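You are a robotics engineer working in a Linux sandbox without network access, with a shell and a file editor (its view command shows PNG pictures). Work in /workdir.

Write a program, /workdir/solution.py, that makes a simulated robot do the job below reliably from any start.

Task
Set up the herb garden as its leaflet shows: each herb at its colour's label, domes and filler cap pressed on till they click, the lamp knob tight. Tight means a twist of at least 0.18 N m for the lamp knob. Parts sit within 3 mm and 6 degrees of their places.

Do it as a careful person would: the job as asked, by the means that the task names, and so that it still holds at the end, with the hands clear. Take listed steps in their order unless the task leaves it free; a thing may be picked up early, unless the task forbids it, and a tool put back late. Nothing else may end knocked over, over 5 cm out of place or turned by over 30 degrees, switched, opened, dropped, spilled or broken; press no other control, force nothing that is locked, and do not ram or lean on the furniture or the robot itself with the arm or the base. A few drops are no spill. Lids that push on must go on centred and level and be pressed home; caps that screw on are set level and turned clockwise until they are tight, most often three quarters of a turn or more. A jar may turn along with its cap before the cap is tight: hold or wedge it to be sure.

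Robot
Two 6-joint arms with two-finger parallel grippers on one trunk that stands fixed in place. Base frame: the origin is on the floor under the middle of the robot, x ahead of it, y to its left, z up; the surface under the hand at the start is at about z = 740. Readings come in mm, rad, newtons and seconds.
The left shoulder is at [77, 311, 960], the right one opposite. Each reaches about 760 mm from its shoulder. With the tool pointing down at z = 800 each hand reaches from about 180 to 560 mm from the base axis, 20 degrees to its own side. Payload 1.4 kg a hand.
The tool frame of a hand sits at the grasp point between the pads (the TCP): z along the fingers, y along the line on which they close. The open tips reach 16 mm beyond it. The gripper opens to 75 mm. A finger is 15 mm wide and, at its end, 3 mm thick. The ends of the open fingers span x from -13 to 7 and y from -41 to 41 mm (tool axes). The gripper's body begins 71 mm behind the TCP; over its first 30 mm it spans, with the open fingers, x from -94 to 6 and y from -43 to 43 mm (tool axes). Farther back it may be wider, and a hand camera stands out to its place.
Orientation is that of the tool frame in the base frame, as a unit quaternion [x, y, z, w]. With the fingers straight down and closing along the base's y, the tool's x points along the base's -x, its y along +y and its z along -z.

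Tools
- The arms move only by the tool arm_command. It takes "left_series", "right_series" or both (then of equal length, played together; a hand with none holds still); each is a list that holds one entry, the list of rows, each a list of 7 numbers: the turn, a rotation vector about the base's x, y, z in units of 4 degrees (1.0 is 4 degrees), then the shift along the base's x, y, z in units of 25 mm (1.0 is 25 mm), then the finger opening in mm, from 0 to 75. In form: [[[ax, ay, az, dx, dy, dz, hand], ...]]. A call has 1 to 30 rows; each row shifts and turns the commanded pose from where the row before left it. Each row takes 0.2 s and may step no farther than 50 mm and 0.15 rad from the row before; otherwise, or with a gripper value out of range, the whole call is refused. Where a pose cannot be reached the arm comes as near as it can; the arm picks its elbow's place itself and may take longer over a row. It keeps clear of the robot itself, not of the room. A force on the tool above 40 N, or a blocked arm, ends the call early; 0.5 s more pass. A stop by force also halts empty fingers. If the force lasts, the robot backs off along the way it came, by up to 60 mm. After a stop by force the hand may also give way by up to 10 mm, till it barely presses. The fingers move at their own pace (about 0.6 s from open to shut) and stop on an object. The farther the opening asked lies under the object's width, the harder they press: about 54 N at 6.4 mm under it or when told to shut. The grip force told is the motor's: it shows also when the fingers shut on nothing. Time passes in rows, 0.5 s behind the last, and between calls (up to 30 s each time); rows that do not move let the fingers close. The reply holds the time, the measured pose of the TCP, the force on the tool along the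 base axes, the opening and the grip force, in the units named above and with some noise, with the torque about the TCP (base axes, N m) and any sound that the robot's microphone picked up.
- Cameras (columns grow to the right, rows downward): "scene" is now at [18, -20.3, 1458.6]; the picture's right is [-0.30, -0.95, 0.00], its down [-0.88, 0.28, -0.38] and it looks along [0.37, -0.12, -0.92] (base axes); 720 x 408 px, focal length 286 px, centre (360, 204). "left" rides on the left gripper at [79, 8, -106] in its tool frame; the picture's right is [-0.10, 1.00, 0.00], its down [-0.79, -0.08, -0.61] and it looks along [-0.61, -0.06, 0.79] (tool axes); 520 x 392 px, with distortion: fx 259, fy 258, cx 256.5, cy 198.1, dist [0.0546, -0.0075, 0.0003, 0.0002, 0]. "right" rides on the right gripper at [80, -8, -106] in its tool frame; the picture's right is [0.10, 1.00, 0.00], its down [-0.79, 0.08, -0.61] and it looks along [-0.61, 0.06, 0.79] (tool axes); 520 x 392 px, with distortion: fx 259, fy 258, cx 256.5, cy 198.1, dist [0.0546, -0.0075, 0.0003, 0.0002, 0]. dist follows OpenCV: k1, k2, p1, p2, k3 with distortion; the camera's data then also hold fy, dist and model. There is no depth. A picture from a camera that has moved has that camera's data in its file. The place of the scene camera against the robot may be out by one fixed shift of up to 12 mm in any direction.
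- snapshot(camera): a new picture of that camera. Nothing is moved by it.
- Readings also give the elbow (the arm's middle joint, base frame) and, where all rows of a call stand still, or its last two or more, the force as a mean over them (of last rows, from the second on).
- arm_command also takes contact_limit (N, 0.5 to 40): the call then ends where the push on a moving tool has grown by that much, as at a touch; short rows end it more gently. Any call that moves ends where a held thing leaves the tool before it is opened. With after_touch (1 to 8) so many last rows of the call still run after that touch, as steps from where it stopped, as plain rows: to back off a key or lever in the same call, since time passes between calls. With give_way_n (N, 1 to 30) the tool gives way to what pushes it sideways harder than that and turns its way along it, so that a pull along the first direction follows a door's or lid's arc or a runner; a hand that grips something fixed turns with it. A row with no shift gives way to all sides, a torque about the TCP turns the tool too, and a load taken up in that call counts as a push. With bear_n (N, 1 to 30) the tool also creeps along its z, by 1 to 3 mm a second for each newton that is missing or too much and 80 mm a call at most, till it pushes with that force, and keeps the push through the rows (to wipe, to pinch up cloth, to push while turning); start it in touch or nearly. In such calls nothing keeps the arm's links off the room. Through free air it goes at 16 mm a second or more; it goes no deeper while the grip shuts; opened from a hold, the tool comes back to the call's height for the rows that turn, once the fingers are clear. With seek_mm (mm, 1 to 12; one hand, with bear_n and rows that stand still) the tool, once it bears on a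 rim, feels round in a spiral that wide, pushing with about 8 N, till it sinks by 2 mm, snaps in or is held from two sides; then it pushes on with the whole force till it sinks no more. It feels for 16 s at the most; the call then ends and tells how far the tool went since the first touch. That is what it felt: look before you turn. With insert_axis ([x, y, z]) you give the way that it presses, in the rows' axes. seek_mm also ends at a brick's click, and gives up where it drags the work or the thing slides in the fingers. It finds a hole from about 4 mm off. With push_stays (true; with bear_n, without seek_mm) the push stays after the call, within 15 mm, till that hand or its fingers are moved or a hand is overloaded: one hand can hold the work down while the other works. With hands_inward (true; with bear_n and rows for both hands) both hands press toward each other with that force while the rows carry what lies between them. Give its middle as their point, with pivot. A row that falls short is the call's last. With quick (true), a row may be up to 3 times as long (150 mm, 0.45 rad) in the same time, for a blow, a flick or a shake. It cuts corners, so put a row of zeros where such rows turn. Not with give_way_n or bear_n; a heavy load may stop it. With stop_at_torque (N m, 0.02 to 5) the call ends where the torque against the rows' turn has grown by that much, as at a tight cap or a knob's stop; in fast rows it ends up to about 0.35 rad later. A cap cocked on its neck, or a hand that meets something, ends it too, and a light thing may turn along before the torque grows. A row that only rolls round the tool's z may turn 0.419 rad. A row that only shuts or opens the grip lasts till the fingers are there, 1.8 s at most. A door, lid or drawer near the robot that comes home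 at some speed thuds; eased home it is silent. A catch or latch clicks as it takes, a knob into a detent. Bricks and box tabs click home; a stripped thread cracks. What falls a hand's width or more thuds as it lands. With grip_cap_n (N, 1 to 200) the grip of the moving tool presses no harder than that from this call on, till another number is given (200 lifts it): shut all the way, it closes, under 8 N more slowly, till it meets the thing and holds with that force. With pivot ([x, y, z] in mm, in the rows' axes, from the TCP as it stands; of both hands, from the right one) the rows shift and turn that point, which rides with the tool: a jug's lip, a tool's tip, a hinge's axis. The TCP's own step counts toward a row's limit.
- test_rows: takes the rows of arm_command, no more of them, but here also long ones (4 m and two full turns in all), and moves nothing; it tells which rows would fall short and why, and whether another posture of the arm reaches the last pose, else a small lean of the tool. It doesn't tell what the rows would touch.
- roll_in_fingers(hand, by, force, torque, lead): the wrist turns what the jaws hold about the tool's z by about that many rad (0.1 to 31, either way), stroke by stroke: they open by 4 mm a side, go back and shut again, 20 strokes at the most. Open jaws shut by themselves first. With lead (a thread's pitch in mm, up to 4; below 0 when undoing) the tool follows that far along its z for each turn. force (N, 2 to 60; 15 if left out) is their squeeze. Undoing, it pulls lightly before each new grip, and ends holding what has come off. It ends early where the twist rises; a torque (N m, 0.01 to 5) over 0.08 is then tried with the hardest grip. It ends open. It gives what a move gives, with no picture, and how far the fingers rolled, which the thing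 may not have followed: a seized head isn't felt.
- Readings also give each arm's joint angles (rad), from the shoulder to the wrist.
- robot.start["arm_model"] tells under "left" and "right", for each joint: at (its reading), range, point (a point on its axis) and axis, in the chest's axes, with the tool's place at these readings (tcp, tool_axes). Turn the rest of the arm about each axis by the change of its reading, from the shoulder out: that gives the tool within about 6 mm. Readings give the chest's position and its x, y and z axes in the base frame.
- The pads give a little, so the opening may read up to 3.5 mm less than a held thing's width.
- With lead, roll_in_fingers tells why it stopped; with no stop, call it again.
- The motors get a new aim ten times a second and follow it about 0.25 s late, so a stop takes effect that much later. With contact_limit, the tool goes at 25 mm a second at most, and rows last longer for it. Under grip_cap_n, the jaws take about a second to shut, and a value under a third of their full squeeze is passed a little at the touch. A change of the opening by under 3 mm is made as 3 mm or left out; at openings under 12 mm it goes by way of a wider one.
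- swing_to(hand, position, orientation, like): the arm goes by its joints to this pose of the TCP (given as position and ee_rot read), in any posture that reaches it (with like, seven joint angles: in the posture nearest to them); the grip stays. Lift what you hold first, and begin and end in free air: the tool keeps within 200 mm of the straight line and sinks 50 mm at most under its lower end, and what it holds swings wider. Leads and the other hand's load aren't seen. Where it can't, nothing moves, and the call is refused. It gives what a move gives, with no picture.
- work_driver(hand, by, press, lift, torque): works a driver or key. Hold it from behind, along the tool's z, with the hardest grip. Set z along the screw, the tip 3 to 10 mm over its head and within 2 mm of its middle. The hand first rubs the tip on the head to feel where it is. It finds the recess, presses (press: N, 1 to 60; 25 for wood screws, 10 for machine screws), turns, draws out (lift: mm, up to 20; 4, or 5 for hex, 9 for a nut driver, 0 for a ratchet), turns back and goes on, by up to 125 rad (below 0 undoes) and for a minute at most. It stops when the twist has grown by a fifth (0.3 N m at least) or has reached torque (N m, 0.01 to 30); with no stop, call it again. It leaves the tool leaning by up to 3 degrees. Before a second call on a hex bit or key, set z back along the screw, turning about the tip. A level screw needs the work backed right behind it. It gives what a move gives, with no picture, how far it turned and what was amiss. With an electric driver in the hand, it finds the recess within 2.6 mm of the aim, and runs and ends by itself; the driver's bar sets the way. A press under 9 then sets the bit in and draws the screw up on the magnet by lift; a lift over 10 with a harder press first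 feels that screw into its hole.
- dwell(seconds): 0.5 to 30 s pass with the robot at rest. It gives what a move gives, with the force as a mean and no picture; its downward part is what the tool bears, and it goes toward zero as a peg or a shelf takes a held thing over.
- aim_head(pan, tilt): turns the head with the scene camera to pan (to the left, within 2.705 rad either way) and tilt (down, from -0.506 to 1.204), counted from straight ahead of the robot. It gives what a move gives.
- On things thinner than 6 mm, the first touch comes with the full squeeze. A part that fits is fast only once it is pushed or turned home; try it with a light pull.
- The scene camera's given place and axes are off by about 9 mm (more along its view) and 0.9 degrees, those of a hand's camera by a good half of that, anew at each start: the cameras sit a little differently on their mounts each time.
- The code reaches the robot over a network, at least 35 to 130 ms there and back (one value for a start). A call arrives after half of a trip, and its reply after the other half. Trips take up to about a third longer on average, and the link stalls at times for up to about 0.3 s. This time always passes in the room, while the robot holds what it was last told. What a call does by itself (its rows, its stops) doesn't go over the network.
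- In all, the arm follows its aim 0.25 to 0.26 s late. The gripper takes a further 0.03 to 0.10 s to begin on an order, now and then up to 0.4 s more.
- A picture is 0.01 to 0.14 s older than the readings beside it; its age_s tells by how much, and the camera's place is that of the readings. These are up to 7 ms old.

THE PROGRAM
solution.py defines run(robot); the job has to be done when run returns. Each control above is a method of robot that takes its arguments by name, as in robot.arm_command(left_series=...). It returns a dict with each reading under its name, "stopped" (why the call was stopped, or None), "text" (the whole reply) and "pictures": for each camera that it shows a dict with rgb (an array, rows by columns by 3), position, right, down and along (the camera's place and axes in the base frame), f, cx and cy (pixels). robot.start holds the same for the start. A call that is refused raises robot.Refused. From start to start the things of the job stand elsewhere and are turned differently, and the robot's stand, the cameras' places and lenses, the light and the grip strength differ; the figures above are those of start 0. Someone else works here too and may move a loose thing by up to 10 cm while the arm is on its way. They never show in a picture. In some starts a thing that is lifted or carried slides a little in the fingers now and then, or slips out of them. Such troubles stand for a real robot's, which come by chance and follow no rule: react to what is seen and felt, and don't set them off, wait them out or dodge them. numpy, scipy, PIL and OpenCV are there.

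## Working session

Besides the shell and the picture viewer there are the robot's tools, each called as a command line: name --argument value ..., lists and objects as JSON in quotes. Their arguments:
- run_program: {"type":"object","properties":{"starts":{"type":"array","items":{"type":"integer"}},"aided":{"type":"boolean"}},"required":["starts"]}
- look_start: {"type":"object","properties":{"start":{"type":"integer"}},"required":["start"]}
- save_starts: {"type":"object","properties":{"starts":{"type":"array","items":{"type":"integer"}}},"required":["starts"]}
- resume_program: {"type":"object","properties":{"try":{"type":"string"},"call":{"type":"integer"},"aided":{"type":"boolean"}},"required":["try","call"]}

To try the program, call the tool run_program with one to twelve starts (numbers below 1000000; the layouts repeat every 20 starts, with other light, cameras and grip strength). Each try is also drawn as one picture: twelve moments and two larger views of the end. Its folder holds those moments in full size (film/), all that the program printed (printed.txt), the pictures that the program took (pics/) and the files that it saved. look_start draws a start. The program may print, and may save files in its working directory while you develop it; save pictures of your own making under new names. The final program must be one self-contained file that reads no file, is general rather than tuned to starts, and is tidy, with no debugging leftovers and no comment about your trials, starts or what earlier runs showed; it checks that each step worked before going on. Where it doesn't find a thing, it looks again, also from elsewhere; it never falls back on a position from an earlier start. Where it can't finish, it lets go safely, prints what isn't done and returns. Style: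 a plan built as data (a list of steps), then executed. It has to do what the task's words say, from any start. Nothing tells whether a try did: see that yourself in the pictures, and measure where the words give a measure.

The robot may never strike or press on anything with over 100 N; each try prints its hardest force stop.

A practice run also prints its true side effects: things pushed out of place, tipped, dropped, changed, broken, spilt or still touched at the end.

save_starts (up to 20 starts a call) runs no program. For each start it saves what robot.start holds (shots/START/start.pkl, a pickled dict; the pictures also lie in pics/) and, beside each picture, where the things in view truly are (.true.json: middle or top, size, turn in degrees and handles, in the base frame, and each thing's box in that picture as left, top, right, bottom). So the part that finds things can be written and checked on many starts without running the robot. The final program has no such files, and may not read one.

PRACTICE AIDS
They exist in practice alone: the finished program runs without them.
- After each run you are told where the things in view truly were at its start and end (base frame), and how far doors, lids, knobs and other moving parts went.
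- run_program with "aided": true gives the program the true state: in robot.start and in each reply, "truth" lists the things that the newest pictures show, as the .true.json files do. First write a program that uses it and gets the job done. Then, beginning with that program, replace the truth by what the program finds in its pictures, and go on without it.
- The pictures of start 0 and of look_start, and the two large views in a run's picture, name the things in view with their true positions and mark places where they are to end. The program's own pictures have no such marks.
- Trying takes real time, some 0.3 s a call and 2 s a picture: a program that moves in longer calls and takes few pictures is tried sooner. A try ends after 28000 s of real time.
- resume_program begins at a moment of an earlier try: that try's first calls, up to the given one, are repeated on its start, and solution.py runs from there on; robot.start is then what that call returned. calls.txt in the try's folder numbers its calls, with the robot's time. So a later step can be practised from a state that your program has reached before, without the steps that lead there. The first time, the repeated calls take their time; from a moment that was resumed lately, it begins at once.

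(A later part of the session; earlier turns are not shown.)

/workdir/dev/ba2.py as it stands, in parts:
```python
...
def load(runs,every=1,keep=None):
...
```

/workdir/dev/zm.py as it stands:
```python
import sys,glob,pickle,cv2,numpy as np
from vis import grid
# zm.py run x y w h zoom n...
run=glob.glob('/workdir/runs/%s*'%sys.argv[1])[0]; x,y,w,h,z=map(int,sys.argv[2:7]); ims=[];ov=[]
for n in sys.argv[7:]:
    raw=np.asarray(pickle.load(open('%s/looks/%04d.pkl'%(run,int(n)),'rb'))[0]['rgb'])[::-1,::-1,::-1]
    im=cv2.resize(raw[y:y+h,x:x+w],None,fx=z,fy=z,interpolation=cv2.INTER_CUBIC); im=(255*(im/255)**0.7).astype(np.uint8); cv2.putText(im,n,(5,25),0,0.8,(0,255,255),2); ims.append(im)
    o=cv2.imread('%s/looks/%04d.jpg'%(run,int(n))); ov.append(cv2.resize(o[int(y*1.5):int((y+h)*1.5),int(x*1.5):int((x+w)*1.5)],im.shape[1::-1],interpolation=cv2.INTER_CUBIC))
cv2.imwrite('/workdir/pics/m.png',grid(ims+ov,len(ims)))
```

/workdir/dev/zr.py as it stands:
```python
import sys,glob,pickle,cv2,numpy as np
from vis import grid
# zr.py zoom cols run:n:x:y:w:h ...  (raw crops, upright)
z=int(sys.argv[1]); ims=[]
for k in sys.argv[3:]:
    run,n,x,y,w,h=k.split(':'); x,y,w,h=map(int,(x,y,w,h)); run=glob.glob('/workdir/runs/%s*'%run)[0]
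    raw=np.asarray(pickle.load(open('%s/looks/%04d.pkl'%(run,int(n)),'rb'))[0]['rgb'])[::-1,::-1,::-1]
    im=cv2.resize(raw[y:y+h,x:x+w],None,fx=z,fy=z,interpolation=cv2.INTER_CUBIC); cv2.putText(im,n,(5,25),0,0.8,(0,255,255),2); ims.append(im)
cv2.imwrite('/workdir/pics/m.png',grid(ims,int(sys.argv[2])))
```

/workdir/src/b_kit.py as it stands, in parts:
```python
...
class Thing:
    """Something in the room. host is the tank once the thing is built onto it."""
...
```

View /workdir/pics/m.png

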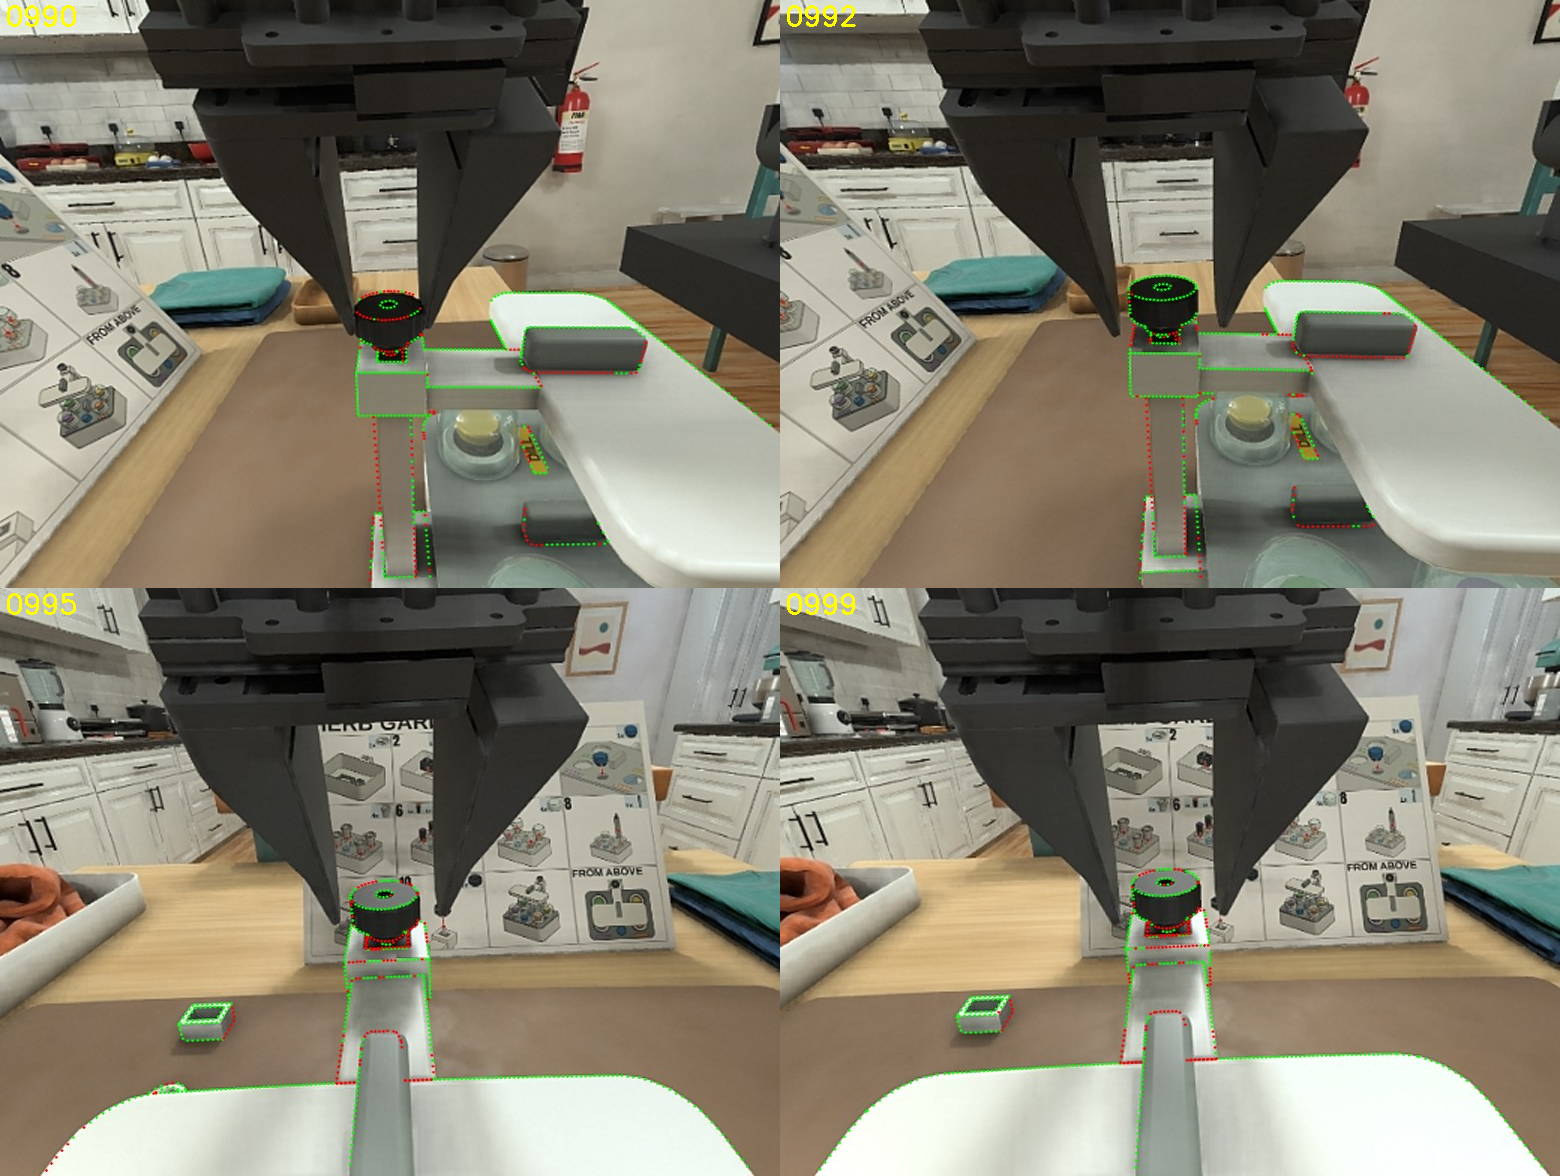

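View /workdir/start0/pics/000_scene.png

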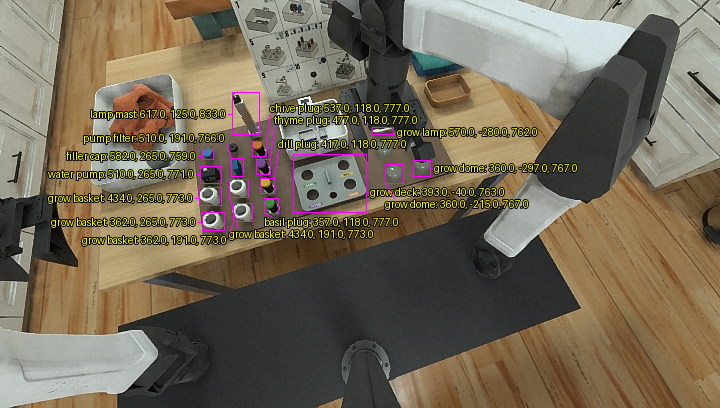

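```bash
cd /workdir; ls runs/019_start0/film | head -30; ls start0 start0/pics; python - <<'E'
import pickle
raw,S,side,tr=pickle.load(open('/workdir/runs/019_start0/looks/0999.pkl','rb'))
print({k for e in tr for k in e})
import json,glob
f=sorted(glob.glob('/workdir/shots/0/**/*scene*.true.json',recursive=True))[0]; d=json.load(open(f)); print(type(d), d.keys() if isinstance(d,dict) else '')
for e in (d['things'] if isinstance(d,dict) else d):
    if e['name'] in('garden tank','brown board','grow deck') or len(e)>7: print(e)
print([e['name'] for e in (d['things'] if isinstance(d,dict) else d)])
E
```

```text
00_961s.png
01_1016s.png
02_1051s.png
03_1070s.png
04_1086s.png
05_1130s.png
06_1149s.png
07_1183s.png
08_1204s.png
09_1223s.png
10_1268s.png
11_1282s.png
start0:
pics

start0/pics:
000_left.json
000_left.png
000_right.json
000_right.png
000_scene.json
000_scene.png
{'tilt', 'yaw', 'size', 'centre', 'name', 'foot_top_z'}
<class 'dict'> dict_keys(['time_s', 'things'])
{'name': 'grow deck', 'centre': [393.0, -40.0, 763.0], 'size': [176.0, 136.0, 29.0], 'yaw': -90.0, 'tilt': 0, 'foot_top_z': [749.0, 778.0], 'box': [293, 154, 366, 212]}
['water pump', 'pump filter', 'grow deck', 'grow basket', 'basil plug', 'grow basket', 'dill plug', 'grow basket', 'thyme plug', 'grow basket', 'chive plug', 'lamp mast', 'grow lamp', 'filler cap', 'grow dome', 'grow dome']
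```

```bash
cd /workdir/dev; grep -h "take.*dome" ../runs/015_start3/log.txt | cut -c1-150; python - <<'E'
import json,glob,numpy as np
for s in range(20):
    for f in sorted(glob.glob(f'/workdir/shots/{s}/**/*.true.json',recursive=True)):
        b=[e for e in json.load(open(f))['things'] if 'board' in e['name'] or 'mat' in e['name']]
        if b: print(s,[(e['name'],e['centre'],e['size'],e['yaw'],e['foot_top_z']) for e in b]); break
import pickle
for n in (788,995):
  for r in ('018','019'):
    try: print([e for e in pickle.load(open(f'/workdir/runs/{r}_start0/looks/{n:04d}.pkl','rb'))[3] if 'board' in e['name']])
    except: pass
E
```

```text
427 571s take r tcp[357 -216 814] fix[-0.4 1.7 1 -0.1 0.4 0.2] w63.1 | dome 0.69/65 d[-0.8 -0.1 0] E:dom[-2.5 -0.6 -0.2]
430 573s take r tcp[359 -217 778] fix[0.2 1.2 0.9 -0.4 0.3 0.1] w63.1 | dome 0.71/69 d[-0.3 0.6 0] E:dom[-2.8 0 -0.2]
432 576s take r tcp[358 -218 777] fix[-0.2 -0.2 0.2 0 0 0.1] w45.1 | dome 0.80/61 d[-0.3 0.1 0] E:dom[-3.1 -0.4 -0.2]
475 625s take r tcp[355 -299 816] fix[-2.4 0.4 2.1 -0.7 0.2 0.4] w62.8 | dome 0.84/63 d[-0.4 -0.7 0] E:dom[-3.5 -2.2 -0.2]
478 628s take r tcp[356 -302 775] fix[0.1 -0.6 0 0 -0.3 0.1] w62.8 | dome 0.71/80 d[-0.7 -0.3 0] E:dom[-4.2 -2.6 -0.2]
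480 630s take r tcp[355 -301 776] fix[-0.7 -0.2 0.7 -0.1 0.2 -0] w45.9 | dome 0.72/65 d[-0.1 -0.2 0] E:dom[-4.3 -2.8 -0.2]
[]
[]
[{'name': 'brown board', 'centre': [492.0, -40.0, 753.0], 'size': [700.0, 340.0, 27.0], 'yaw': -90.0, 'tilt': 0, 'foot_top_z': [740.0, 767.0]}]
```

```bash
cd /workdir/dev; python zr.py 4 3 015_start3:430:195:150:130:130 015_start3:432:195:150:130:130 015_start3:478:195:150:130:130 017:485:195:150:130:130 017:573:195:150:130:130 017:578:195:150:130:130
```

```text
(no output)
```

View /workdir/pics/m.png

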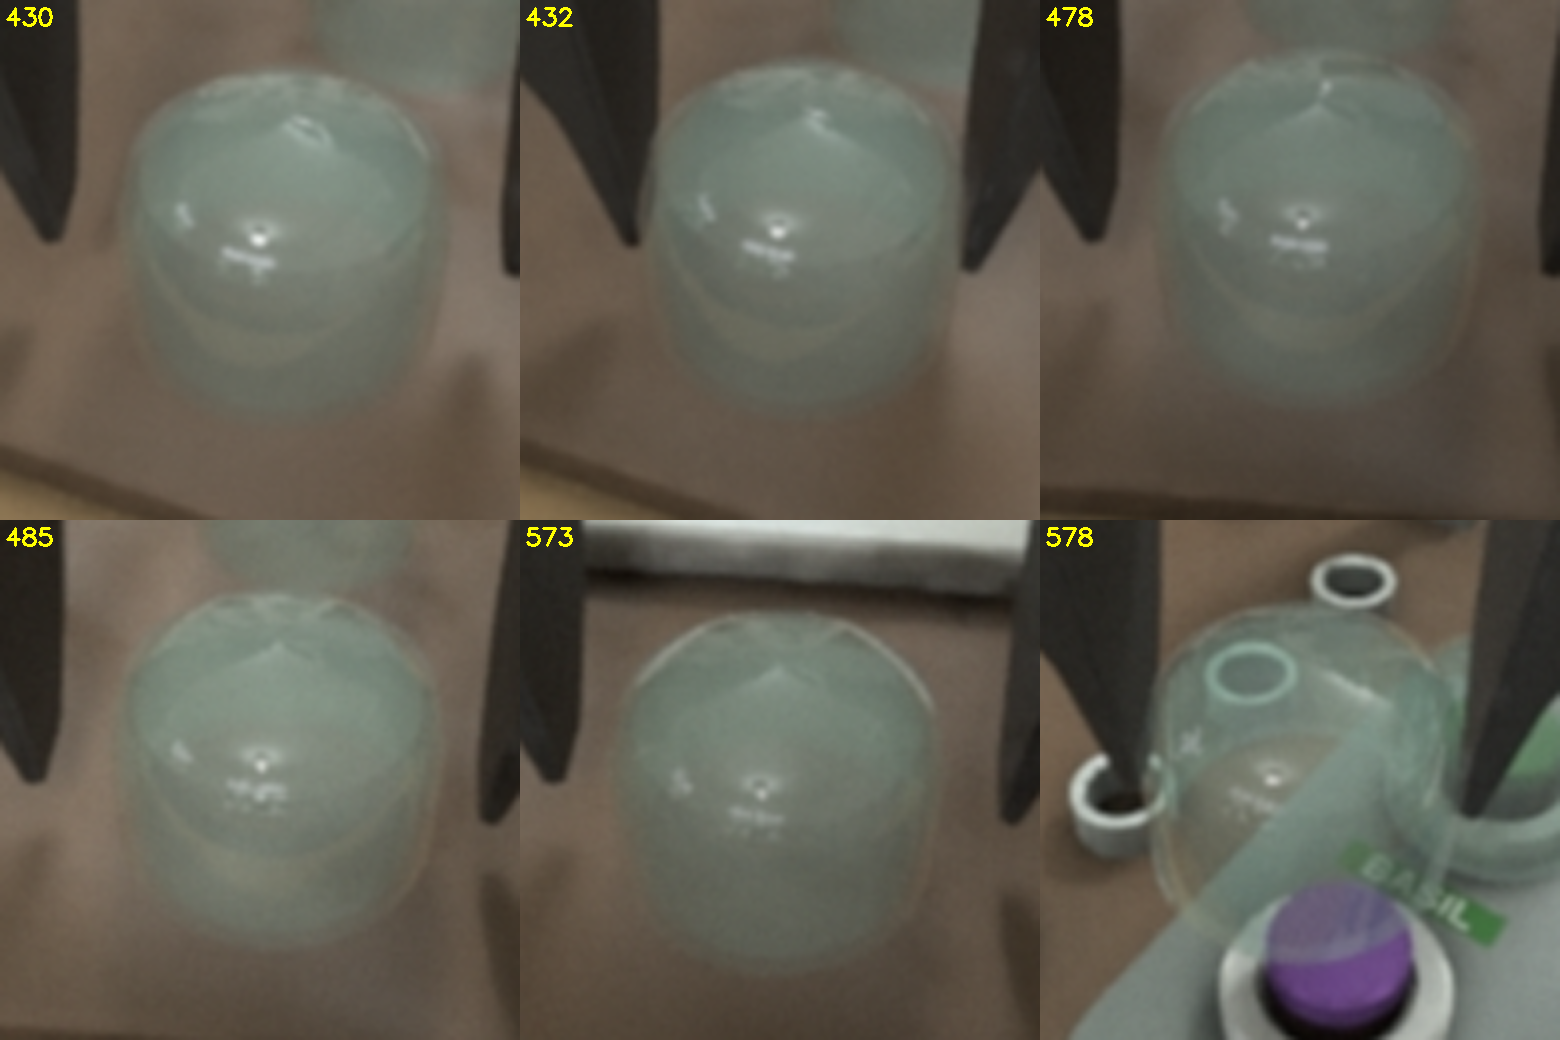

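```bash
cd /workdir/dev; cat > t27.py <<'E'
import sys,glob,pickle,re,numpy as np
from vis import *
NAMES={'deck':'grow deck','lamp':'grow lamp','mast':'lamp mast','pump':'water pump','filter':'pump filter','basket':'grow basket','cap':'filler cap','dome':'grow dome','knob':'lamp knob','tank':'garden tank',**{h:h+' plug' for h in HERBS}}
np.set_printoptions(precision=1)
for run in sys.argv[1:]:
    run=glob.glob('/workdir/runs/%s*'%run)[0]; acc={}
    for l in open(run+'/log.txt'):
        m=re.match(r'(\d+) \d+s lower',l)
        if not m: continue
        raw,S,side,tr=pickle.load(open('%s/looks/%04d.pkl'%(run,int(m[1])),'rb'))
        a=S['arms'][side=='right']; th=[Thing(n,T) for n,T,_ in S['things']]; p=th[a['held']]
        def E(t):
            c=[t.middle-e['centre'] for e in tr or [] if e['name'].startswith(NAMES.get(t.name,'?'))]
            c=[d for d in c if np.linalg.norm(d)<12]
            return c[0] if c else None
        ref=[E(t) for t,(_,_,h) in zip(th,S['things']) if (h is not None or t.name=='tank') and t is not p and t.name not in('lamp','mast') and E(t) is not None]
        if ref and E(p) is not None: acc.setdefault((a['held'],p.name,side[0]),[]).append(np.r_[E(p)-np.mean(ref,0),np.mean(ref,0)])
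    print(run)
    for k,v in acc.items(): v=np.array(v); print(' ',k[1:],len(v),'err',v[1:,:3].mean(0) if len(v)>1 else v[0,:3],'sd',v[:,:3].std(0),'ref',v[:,3:].mean(0))
E
python t27.py 015_start0 015_start3 017 018
```

```text
/workdir/runs/015_start0
  ('pump', 'l') 4 err [ 0.1 -0.   0.6] sd [0.1 0.1 0.2] ref [ 2.5 -0.7 -4.2]
  ('deck', 'r') 4 err [-0.4 -0.2  4. ] sd [0.3 0.4 0.5] ref [ 2.4 -0.2 -3.4]
  ('cap', 'l') 6 err [ 0.7 -0.3 -1.8] sd [0.3 0.3 0.2] ref [ 2.8 -0.1 -2.1]
  ('basket', 'l') 8 err [ 0.7 -0.2 -1.7] sd [0.2 0.3 0.2] ref [ 2.8 -1.9 -1.9]
  ('basket', 'l') 4 err [-0.1  0.5 -1.4] sd [0.2 0.2 0.2] ref [ 2.7 -0.5 -2.6]
  ('basket', 'l') 4 err [ 0.   0.5 -1. ] sd [0.1 0.3 0.2] ref [ 3.3 -1.9 -3.3]
  ('basket', 'l') 7 err [-0.9  0.3  0.4] sd [0.2 0.2 0.3] ref [ 2.9 -1.  -3.5]
  ('dill', 'r') 7 err [-1.1 -0.1  0.4] sd [0.6 0.2 0.3] ref [ 3.2 -1.5 -4. ]
  ('basil', 'l') 4 err [ 2.3 -0.9 -2.9] sd [0.2 0.2 0.2] ref [ 3.3 -0.8 -4.1]
  ('chive', 'l') 6 err [0.4 0.4 0. ] sd [0.9 0.7 1.4] ref [ 4.1 -1.5 -4.3]
  ('thyme', 'l') 8 err [-1.   0.5  0.7] sd [0.2 0.3 0.1] ref [ 3.5 -1.1 -4.6]
  ('dome', 'r') 7 err [-0.9  0.6  0.7] sd [0.5 0.3 0.3] ref [ 3.2 -1.7 -4.6]
  ('dome', 'r') 9 err [-0.2  0.8 -0.2] sd [0.2 0.4 0.3] ref [ 2.1 -1.1 -4.4]
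/workdir/runs/015_start3
  ('pump', 'l') 6 err [ 1.6 -0.1  0.7] sd [0.3 0.2 0.2] ref [ 1.3 -0.6 -3. ]
  ('deck', 'r') 6 err [ 0.4 -0.2  4. ] sd [0.4 0.2 0.4] ref [ 2.  -0.1 -2.4]
  ('cap', 'l') 9 err [-0.2  0.4 -1. ] sd [0.3 0.3 0.3] ref [ 2.6 -0.5 -0.9]
  ('basket', 'l') 4 err [-0.8 -0.2 -1.4] sd [0.3 0.1 0.4] ref [ 3.  -1.7 -0.7]
  ('basket', 'l') 4 err [ 0.7 -0.1 -1.4] sd [0.2 0.2 0.3] ref [ 2.1 -1.  -1.2]
  ('basket', 'l') 4 err [-0.2 -0.1 -0.5] sd [0.2 0.2 0.5] ref [ 2.2 -1.3 -1.5]
  ('basket', 'l') 4 err [ 1.2  0.8 -1.2] sd [0.1 0.1 0.1] ref [ 2.3 -0.8 -1.7]
  ('dill', 'r') 7 err [-0.9 -0.3 -0.1] sd [0.7 0.1 0.3] ref [ 2.1 -1.7 -1.9]
  ('basil', 'l') 6 err [ 4.1 -1.2 -3.8] sd [0.3 0.3 0.3] ref [ 1.9 -1.3 -2. ]
  ('chive', 'l') 4 err [ 2.  -0.1 -3. ] sd [0.4 0.3 0.3] ref [ 2.9 -1.6 -2.4]
  ('thyme', 'l') 7 err [-0.   1.  -0.3] sd [2.3 0.6 1.5] ref [ 2.7 -1.6 -2.5]
  ('dome', 'r') 9 err [-0.3  0.4 -0.7] sd [0.3 0.4 0.7] ref [ 2.9 -3.2 -2.7]
  ('dome', 'r') 9 err [ 1.4 -0.2 -1.8] sd [0.3 0.3 1.5] ref [ 0.8 -1.7 -2.7]
/workdir/runs/017_start0
  ('dome', 'r') 5 err [-0.1  0.1 -0.9] sd [0.2 0.2 0.3] ref [ 0.9  0.1 -3.4]
  ('dome', 'r') 4 err [-0.4 -0.2 -1.9] sd [0.3 0.3 0.2] ref [ 2.2 -0.2 -3.4]
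  ('mast', 'l') 8 err [-3.2  1.6  1.6] sd [0.2 0.3 0.4] ref [ 2.3 -2.5 -3.4]
/workdir/runs/018_start0
  ('lamp', 'r') 6 err [ 0.5 -1.7  0.2] sd [0.3 1.  0.3] ref [ 2.8 -1.7 -3.1]
```

```bash
cd /workdir/dev; python zm.py 017 180 90 160 300 2 712 717 722 732 744; cp ../pics/m.png ../pics/m1.png; python zm.py 019 215 180 90 210 3 990 992 995 801
```

```text
(no output)
```

View /workdir/pics/m1.png

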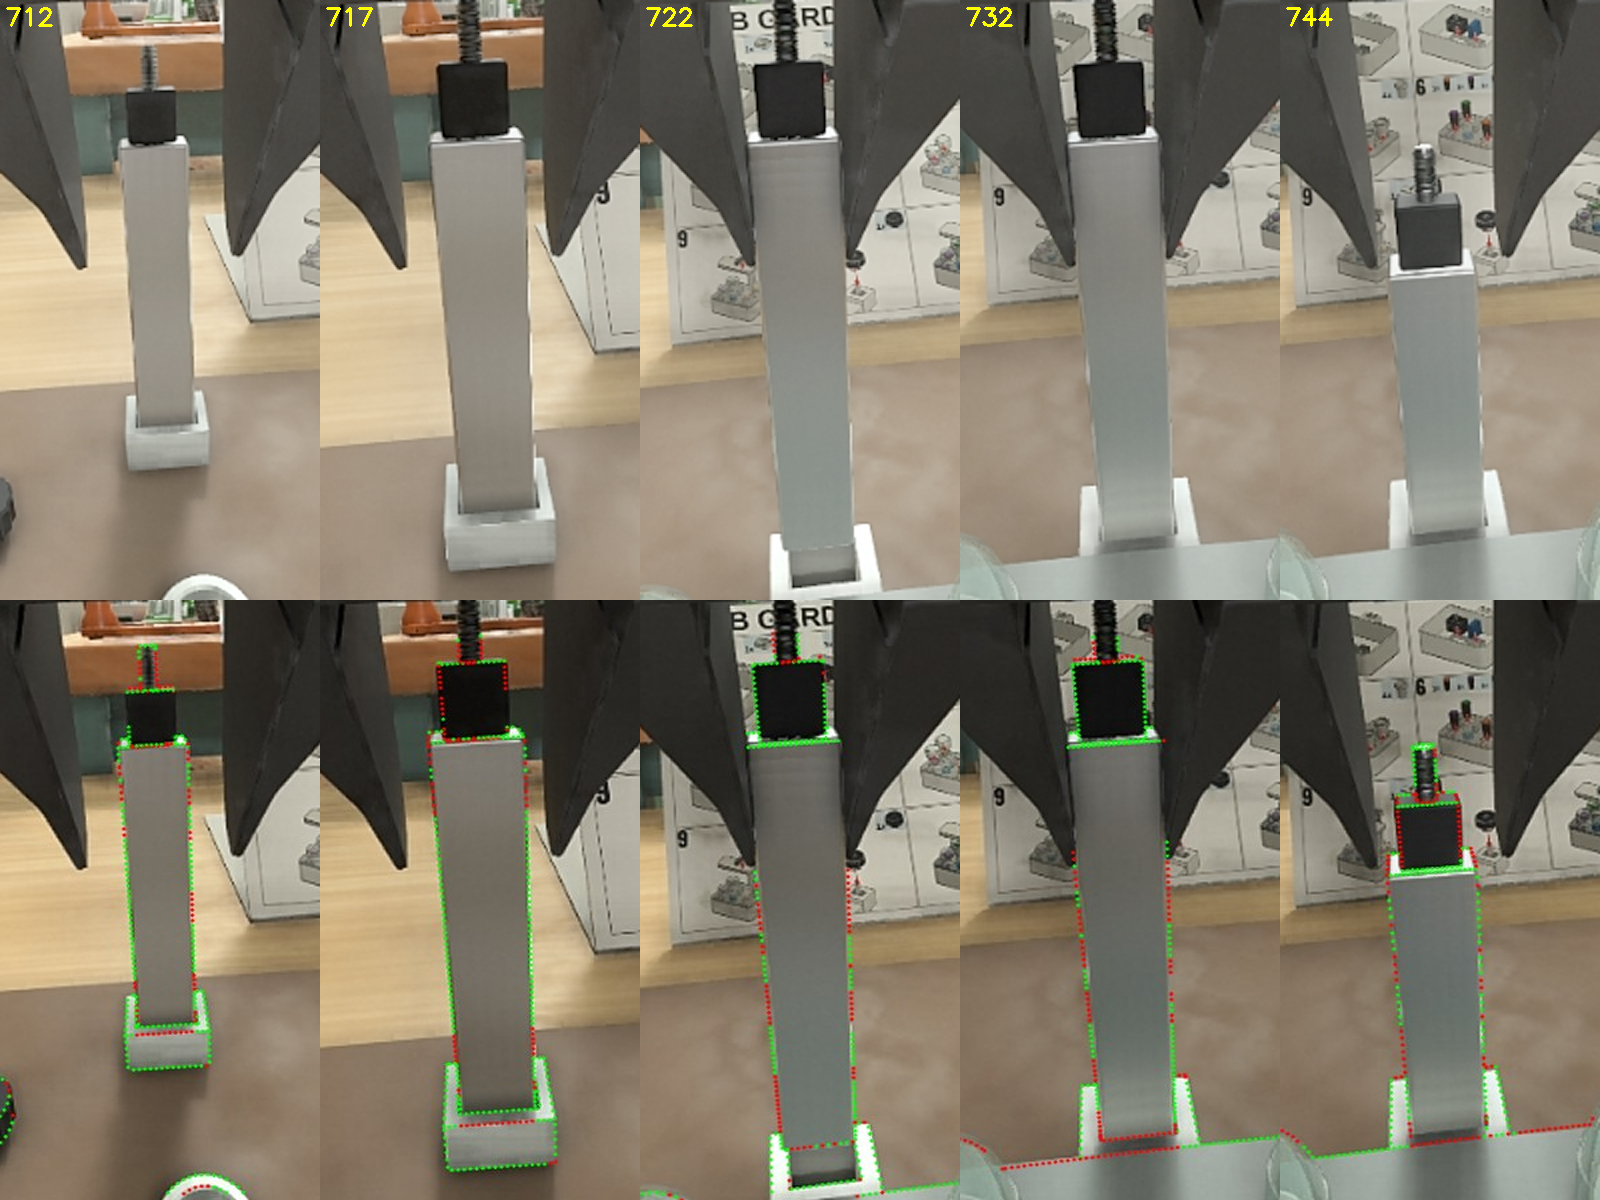

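View /workdir/pics/m.png

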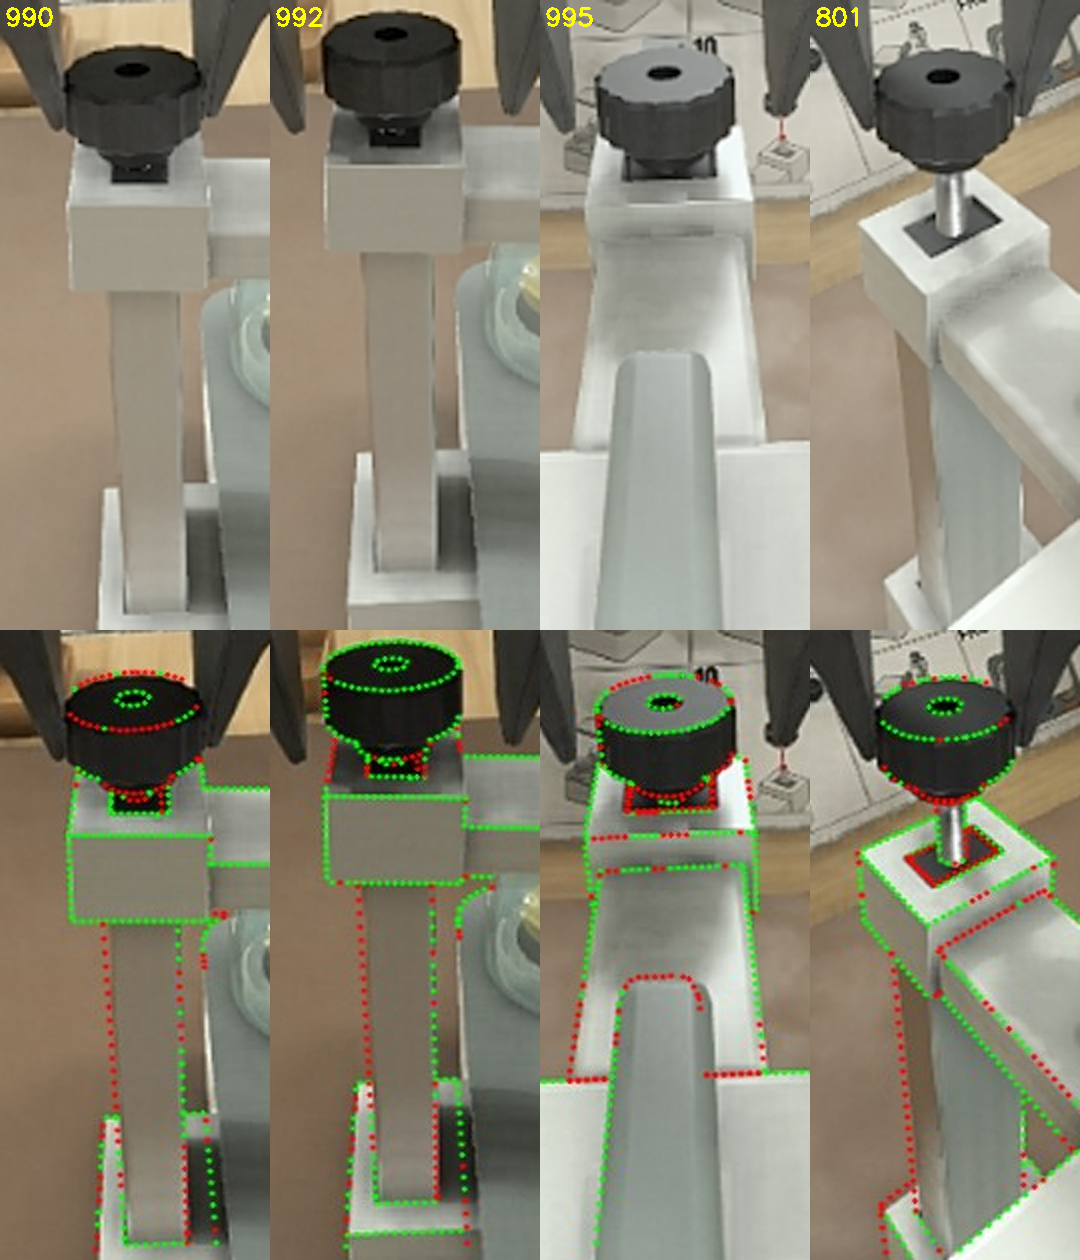

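```bash
cd /workdir/dev; cat ba2.py geo2.py t23.py; cat dims.json | head -c 1500
```

```text
from geo2 import *
from e_arm import *
import glob,sys
import scipy.sparse as sp, scipy.sparse.linalg as spl
from scipy.spatial import cKDTree
START=pickle.load(open('/workdir/shots/0/start.pkl','rb'))
TRUE['knob']=[(582,195)]; TRUE['lamp']=[(537,-280)]; TRUE['tank']=[(558,-40)]
_o=Shape.outline; REC=[]
def rec(s,*a):
    r=_o(s,*a); REC.append(r); return r
Shape.outline=rec
class V:  # a pose variable
    def __init__(s,T,sig): s.T=s.T0=T; s.sig=np.array(sig,float)
SEATS=dict(cap=55,basket=25,dome=65.6,**{h:29 for h in HERBS})
FIX=[1e-3,1e-5,1e-5]
def load(runs,every=1,keep=None):
    views=[];VS=[]
    def var(T,sig): VS.append(V(T,sig)); return VS[-1]
    for run in runs:
        st=pickle.load(open(f'/workdir/runs/{run}/start.pkl','rb')); S0=pickle.load(open(f'/workdir/runs/{run}/state0.pkl','rb'))
        T0=[T for _,T,_ in S0['things']]
        nom=[min(TRUE[n],key=lambda p:np.hypot(*(T[:2,3]-p))) for n,T,_ in S0['things']]
        off=np.r_[np.median([np.subtract(p,T[:2,3]) for p,T in zip(nom,T0)],0),749-S0['rest']['level']]
        cur={};gone=set();lastheld=None;ep=0
        for n,f in enumerate(sorted(glob.glob(f'/workdir/runs/{run}/looks/*.pkl'))):
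            raw,S,side,truth=pickle.load(open(f,'rb')); a=S['arms'][side=='right']; held=[b['held'] for b in S['arms'] if b['held'] is not None]
            gone|=set(held)
            if held!=lastheld: ep+=1; lastheld=held
            if n%every or (keep and not keep(run,int(f[-8:-4]),S)): continue
            tool=pose(off)@nudged(Chain(st,side).forward(a['q'])[0],a['error'])
            pic=Picture(raw); cam=var(tool@a['mount'],[3,3,3,.02,.02,.02]); items=[]
            for i,(name,T,host) in enumerate(S['things']):
                T=pose(off)@T
                if i in held and i!=a['held']: continue
                if i==a['held']:
                    k=(i,'held',ep)
                    if k not in cur: cur[k]=var(inverse(cam.T)@T,[1.5,1.5,1.5,.01,.01,.01])
                    items.append((name,cur[k],cam)); continue
                if i not in gone:
                    if np.hypot(*(T[:2,3]-nom[i]))>12: continue
                    if i not in cur: cur[i]=var(pose((*nom[i],749)),[.3,.3,1e-3,1e-5,1e-5,.002])
                    items.append((name,cur[i],None)); continue
                if name=='deck' and host is not None:
                    cur.setdefault('dk',V(pose((0,0,51)),[.2,.2,.3,1e-5,1e-5,.002]))
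                    if cur['dk'] not in VS: VS.append(cur['dk'])
                    items.append((name,cur['dk'],cur['tk'])); continue
                if host is not None:
                    rel=inverse(S['things'][host][1])@S['things'][i][1]; k=(i,'on')
                    if name in SEATS:
                        xy=min(HOLES+[FILLER,SOCKET,(0,0)],key=lambda p:np.hypot(*(rel[:2,3]-p)))
                        if k not in cur: cur[k]=var(pose((*xy,SEATS[name]),about('z',yaw_of(rel))),[.3,.3,.3,.003,.003,.02]); cur[k].name=name
                        items.append((name,cur[k],cur['tk'])); continue
                    if 'dk' in cur: continue
                if name=='tank':
                    dk=[pose(off)@T2 for n2,T2,h2 in S['things'] if n2=='deck' and h2 is not None]
                    k=(i,ep,bool(dk)); T=(dk or [T])[0]
                    if k not in cur: cur[k]=var(pose((*T[:2,3],749),about('z',yaw_of(T))),[3,3,1e-3,1e-5,1e-5,.02])
                    cur['tk']=cur[k]; items.append((name+'2'*(bool(dk) or (a['held'] is not None and S['things'][a['held']][0]=='deck' and i in gone)),cur[k],None)); continue
                if name=='deck' and T[2,3]>760: continue
                k=(i,ep,host is None)
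                if k not in cur: cur[k]=var(T if name!='deck' else pose((*T[:2,3],749),about('z',yaw_of(T))),[2,2,*([2,.01,.01] if name!='deck' else FIX),.02])
                items.append((name,cur[k],None))
            views.append(dict(pic=pic,cam=cam,items=items,mount=a['mount'],width=a['width'],herbs=tuple(S['rest']['herbs']),id=(run,f[-8:-4])))
    return views,VS
def outline(v,SH):
    pic=v['pic']; pic.pose=v['cam'].T; sh=SH(v['herbs'])
    things=[Thing(n,x.T if par is None else par.T@x.T,sh[n]) for n,x,par in v['items']]
    REC.clear(); return Outline(pic,things,hand_parts(pic.pose@inverse(v['mount']),v['width']),True)
def shapes(P):
    return functools.lru_cache(None)(lambda herbs:{k:Shape(s) for k,s in geo(P,herbs).items()})
def bundle(views,VS,P,free,reaches,psig=1.0):
    P=dict(P); nP=len(free); ix={id(v):nP+6*k for k,v in enumerate(VS)}; N=nP+6*len(VS); X0=np.zeros(nP)
    for r in reaches:
        SH=shapes(P); Vt=verts(P); dV={}
        for j,k in enumerate(free):
            V2=verts({**P,k:P[k]+0.01})
            for kind in Vt:
                d=(V2[kind]-Vt[kind])/0.01
                if np.abs(d).max()>1e-6: dV.setdefault(kind,[]).append((j,d))
        I=[];Jc=[];D=[];offs=[];ws=[];kinds=[];base=0
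        def add(m,col,val):
            val=val.reshape(len(m),-1); I.append(np.repeat(base+m,val.shape[1])); Jc.append(np.tile(col+np.arange(val.shape[1]),len(m))); D.append(val.ravel())
        for v in views:
            o=outline(v,SH)
            if not len(o.rows): continue
            X,g,off,w=o.measure(r); allm=np.arange(len(X)); six=lambda m,T:np.c_[g[m],np.cross(X[m]-T[:3,3],g[m])]
            add(allm,ix[id(v['cam'])],-six(allm,v['cam'].T))
            for a,((name,x,par),th) in enumerate(zip(v['items'],o.things)):
                m=np.flatnonzero(o.owner==a)
                if not len(m): continue
                if par is None: add(m,ix[id(x)],six(m,x.T))
                else:
                    add(m,ix[id(par)],six(m,par.T)); add(m,ix[id(x)],six(m,th.pose)@np.kron(np.eye(2),par.T[:3,:3]))
                e,t=REC[a]; e=th.shape.ends[e]; t=t[:,None]; pts=th.shape.points[e[:,0]]*(1-t)+th.shape.points[e[:,1]]*t
                q=cKDTree(pts).query(o.rows[m,1:4])[1]; e=e[q];t=t[q]; gl=g[m]@th.pose[:3,:3]
                for j,d in dV.get(name,[]): add(m,j,np.sum((d[e[:,0]]*(1-t)+d[e[:,1]]*t)*gl,1))
            offs.append(off);ws.append(w);kinds+= [o.things[k].name for k in o.owner]; base+=len(X)
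        J=sp.csr_matrix((np.concatenate(D),(np.concatenate(I),np.concatenate(Jc))),(base,N)); off=np.concatenate(offs);w=np.concatenate(ws)
        sig=np.r_[np.full(nP,psig),np.concatenate([v.sig for v in VS])]; x0=np.r_[X0,np.concatenate([between(v.T0,v.T) for v in VS])]
        Pm=5/sig**2; x=np.zeros(N)
        for it in range(6):
            ww=w/(1+((off-J@x)/(0.25*r))**2)
            H=(J.T@J.multiply(ww[:,None]))+sp.diags(Pm); x=spl.spsolve(H.tocsc(),J.T@(ww*off)-Pm*x0)
        X0=X0+x[:nP]
        for j,k in enumerate(free): P[k]+=x[j]
        for v in VS: v.T=nudged(v.T,x[ix[id(v)]:ix[id(v)]+6])
        res=off-J@x; kinds=np.array(kinds); good=(w>0)&(np.abs(res)<0.7)
        print('reach',r,'n',len(off),'med %.3f'%np.median(np.abs(res[w>0])),'in %.3f'%good.mean(),flush=True)
    print({str(k):(round(float(good[kinds==k].mean()),2),int((kinds==k).sum())) for k in set(kinds)})
    return P
def show(P,Pold=None): print(' '.join('%s=%.1f%s'%(k,v,'*' if Pold and abs(v-Pold[k])>0.4 else '') for k,v in P.items()))
from vis import *
import json,os
P0=dict(
 deck_a=68,deck_b=88,deck_r=16,deck_lo=9,deck_hi=12,h_a=18,h_b=6,h_x=6,h_top=29,hole_x1=36,hole_x0=-26,hole_y=52,hole_r=16.6,fill_x=-44,fill_r=10.2,
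 lab_x1=4.5,lab_x0=-58,lab_y=52,lab_a=4.5,lab_b=17.5,
 tank_a=68,tank_b=88,tank_r=16,tank_h=59,tank_w=4,tank_f=6,tank_z0=0,
 pp_x=0,pp_y=22,pp_a=15,pp_b=21,pp_w=4,pp_h=15.5, fp_x=0,fp_y=-24,fp_a=17.8,fp_b=7.8,fp_w=3,fp_h=17.4,
 so_x=84.7,so_a=7.3,so_b=12.4,so_w=6.2,so_h=55.5,so_lo=20,
 pump_a=14,pump_b=20,pump_h=31.4,noz_r=4.5,noz_h=44,
 fil_a=17,fil_b=7,fil_h=34,
 bas_r0=11.8,bas_r1=16.9,bas_z1=38.1,bas_R=20.5,bas_z2=45.4,bas_R2=19.5,bas_h=46.4,bas_ri=13.1,
 plug_r0=9.5,plug_r1=12.3,plug_z1=37,plug_r2=12.3,plug_z2=49.4,plug_R=12.4,plug_h=56,
 hold_r=14.6,hold_ri=11.3,hold_h=13.8,
 cap_r0=9.6,cap_z0=6,cap_R=13,cap_z1=18,cap_r1=11,cap_h=20,
 knob_r0=6,knob_z0=4.4,knob_R=12.2,knob_h=16.2,knob_ri=2.6,
 dome_R0=22.5,dome_R=22.5,dome_z1=23,dome_r2=19.5,dome_z2=30,dome_r3=11.6,dome_z3=34,dome_h=35.5,
 mast_a=7,mast_b=12,mast_h=135.4,ten_a=4.8,ten_b=7.9,ten_h=153.7,stud_r=2.8,stud_h=168,
 mh_a=7.8,mh_b=12.9,mh_w=4.1,mh_h=17.4,
 lamp_a=32,lamp_b=75,lamp_r=14,lamp_h=11.3,lh_x=13.7,lh_a=20,lh_b=5.8,lh_h=26.7,arm_b=12.8,arm_h=10.4,col_x=85,col_a=5.4,col_b=8.2,col_w=6.8,col_h=18.2,
)
if os.path.exists('/workdir/dev/dims.json'): P0.update(json.load(open('/workdir/dev/dims.json')))
def geo(P,herbs=tuple(HERBS)):
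    p=type('P',(),P); G={}
    G['deck']=[(GREY,slab((p.deck_a,p.deck_b),p.deck_r,[(0,p.deck_lo),(0,p.deck_hi)])),(GREY,handle((p.h_a,p.h_b),p.h_x,p.deck_hi,p.h_top)),(HOLE,patch(ring(p.fill_r,p.deck_hi,at=(p.fill_x,0))))]
    G['deck']+=[(HOLE,patch(ring(p.hole_r,p.deck_hi,at=(x,y)))) for x in (p.hole_x1,p.hole_x0) for y in (-p.hole_y,p.hole_y)]
    G['deck']+=[(HERBS[h],patch(ring(0,p.deck_hi,(p.lab_a,p.lab_b),at,0))) for h,at in zip(herbs,[(x,y) for x in (p.lab_x1,p.lab_x0) for y in (-p.lab_y,p.lab_y)])]
    G['tank']=[(WHITE,slab((p.tank_a,p.tank_b),p.tank_r,[(0,p.tank_z0),(0,p.tank_h),(-p.tank_w,p.tank_h),(-p.tank_w,p.tank_f)])),(PALE,patch(ring(p.tank_r-p.tank_w,p.tank_f,(p.tank_a-p.tank_r,p.tank_b-p.tank_r),n=5))),
        (GREY,frame((p.pp_a,p.pp_b),p.pp_w,p.tank_f,p.pp_h,(p.pp_x,p.pp_y))),(GREY,frame((p.fp_a,p.fp_b),p.fp_w,p.tank_f,p.fp_h,(p.fp_x,p.fp_y))),
        (WHITE,frame((p.so_a,p.so_b),p.so_w,p.so_lo,p.so_h,(p.so_x,0)))]
    G['tank2']=[G['tank'][0],G['tank'][-1],(HOLE,patch(ring(p.tank_r,p.tank_h,(p.tank_a-p.tank_r,p.tank_b-p.tank_r),n=5)))]
    G['pump']=[(BLACK,block((p.pump_a,p.pump_b),0,p.pump_h)),(GREY,sweep([(p.noz_r,p.pump_h),(p.noz_r,p.noz_h)],n=5))]
    G['filter']=[(FOAM,block((p.fil_a,p.fil_b),0,p.fil_h))]
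    G['basket']=[(WHITE,sweep([(p.bas_r0,0),(p.bas_r1,p.bas_z1),(p.bas_R,p.bas_z1),(p.bas_R,p.bas_z2),(p.bas_R2,p.bas_h),(p.bas_r3,p.bas_h),(p.bas_ri,p.bas_z3),(9.5,4)]))]
    for k,c in HERBS.items(): G[k]=[(SOIL,sweep([(p.plug_r0,0),(p.plug_r1,p.plug_z1),(p.plug_r2,p.plug_z2)])),(c,sweep([(p.plug_R,p.plug_z2),(p.plug_R,p.plug_h)]))]
    G['holder']=[(STEEL,sweep([(p.hold_ri,0),(p.hold_r,0),(p.hold_r,p.hold_h),(p.hold_ri,p.hold_h)],tube=True))]
    G['cap']=[(BLUE,sweep([(p.cap_R,p.cap_z0),(p.cap_R,p.cap_z1),(p.cap_r1,p.cap_h)])),(RUBBER,sweep([(p.cap_r0,0),(p.cap_r0,p.cap_z0)]))]
    G['knob']=[(BLACK,sweep([(p.knob_r0,0),(p.knob_r0,p.knob_z0),(p.knob_R,p.knob_z0),(p.knob_R,p.knob_h)])),((5,5,5),patch(ring(p.knob_ri,p.knob_h,n=5)))]
    G['dome']=[(GLASS,sweep([(p.dome_R0,0),(p.dome_R,p.dome_z1),(p.dome_r2,p.dome_z2),(p.dome_r3,p.dome_z3),(1,p.dome_h)]))]
    G['mast']=[(SHEEN,block((p.mast_a,p.mast_b),0,p.mast_h)),(BLACK,block((p.ten_a,p.ten_b),p.mast_h,p.ten_h)),(STEEL,sweep([(p.stud_r,p.ten_h),(p.stud_r,p.stud_h)],n=4))]
    G['stand']=[(STEEL,frame((p.mh_a,p.mh_b),p.mh_w,0,p.mh_h))]
    c0=p.col_x-p.col_a-p.col_w
    G['lamp']=[(WHITE,slab((p.lamp_a,p.lamp_b),p.lamp_r,[(-1.5,0),(0,1.5),(0,p.lamp_h-1.5),(-1.5,p.lamp_h)])),(GREY,handle((p.lh_a,p.lh_b),p.lh_x,p.lamp_h,p.lh_h)),
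        (WHITE,block(((c0-p.lamp_a)/2,p.arm_b),0,p.arm_h,((c0+p.lamp_a)/2,0))),(WHITE,frame((p.col_a,p.col_b),p.col_w,0,p.col_h,(p.col_x,0)))]
    return G
def verts(P): return {k:np.vstack([s[1][0] for s in v]) for k,v in geo(P).items()}
from ba2 import *
views,VS=load(['015_start0','015_start3'],2,lambda run,n,S:True); print(len(views),len(VS))
fixed=['tank_z0','noz_h','stud_h','fil_h','so_lo','cap_h','plug_h','h_top']
P=bundle(views,VS,P0,[k for k in P0 if k not in fixed],(4,4,3,3,2,2,2))
show(P,P0); pickle.dump((P,views,VS),open('/tmp/ba.pkl','wb'))
print([(getattr(v,'name','deck'),v.T[:3,3]) for v in VS if hasattr(v,'name') or abs(v.T0[2,3]-51)<1e-6])
{"deck_a": 68.2, "deck_b": 88.23, "deck_r": 16.08, "deck_lo": 7.02, "deck_hi": 12.02, "h_a": 18.42, "h_b": 4.96, "h_x": 6.98, "h_top": 29.0, "hole_x1": 36.02, "hole_x0": -26.14, "hole_y": 52.06, "hole_r": 16.64, "fill_x": -44.14, "fill_r": 10.22, "lab_x1": 5.18, "lab_x0": -58.45, "lab_y": 52.17, "lab_a": 4.12, "lab_b": 18.02, "tank_a": 67.95, "tank_b": 88.35, "tank_r": 15.71, "tank_h": 57.83, "tank_w": 3.83, "tank_f": 5.9, "tank_z0": 0.0, "pp_x": -0.04, "pp_y": 22.11, "pp_a": 14.95, "pp_b": 20.99, "pp_w": 3.89, "pp_h": 15.78, "fp_x": 0.03, "fp_y": -24.15, "fp_a": 17.76, "fp_b": 7.85, "fp_w": 3.12, "fp_h": 17.62, "so_x": 84.8, "so_a": 7.12, "so_b": 12.56, "so_w": 6.27, "so_h": 55.88, "so_lo": 20.0, "pump_a": 13.81, "pump_b": 19.73, "pump_h": 31.33, "noz_r": 4.43, "noz_h": 44.0, "fil_a": 16.66, "fil_b": 6.88, "fil_h": 34.0, "bas_r0": 11.97, "bas_r1": 16.3, "bas_z1": 38.0, "bas_R": 20.5, "bas_z2": 45.0, "bas_R2": 19.0, "bas_h": 47.5, "bas_ri": 13.0, "plug_r0": 9.19, "plug_r1": 12.33, "plug_z1": 36.23, "plug_r2": 12.45, "plug_z2": 50.22, "plug_R": 12.5, "plug_h": 56.0, "hold_r": 14.57, "hold_ri": 11.19, "hold_h": 14.11, "cap_r0":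 8.81, "cap_z0": 7.83, "cap_R": 13.03, "cap_z1": 18.67, "cap_r1": 11.87, "cap_h": 20.5, "knob_r0": 6.94, "knob_z0": 5.46, "knob_R": 12.32, "knob_h": 15.89, "knob_ri": 3.04, "dome_R0": 23.02, "dome_R": 22.21, "dome_z1": 23.06, "dome_r2": 20.08, "dome_z2": 28.25, "dome_r3": 12.96, "dome_z3": 33.99, "dome_h": 35.5, "mast_a": 6.33, "mast_b": 11.78, "mast_h": 
```

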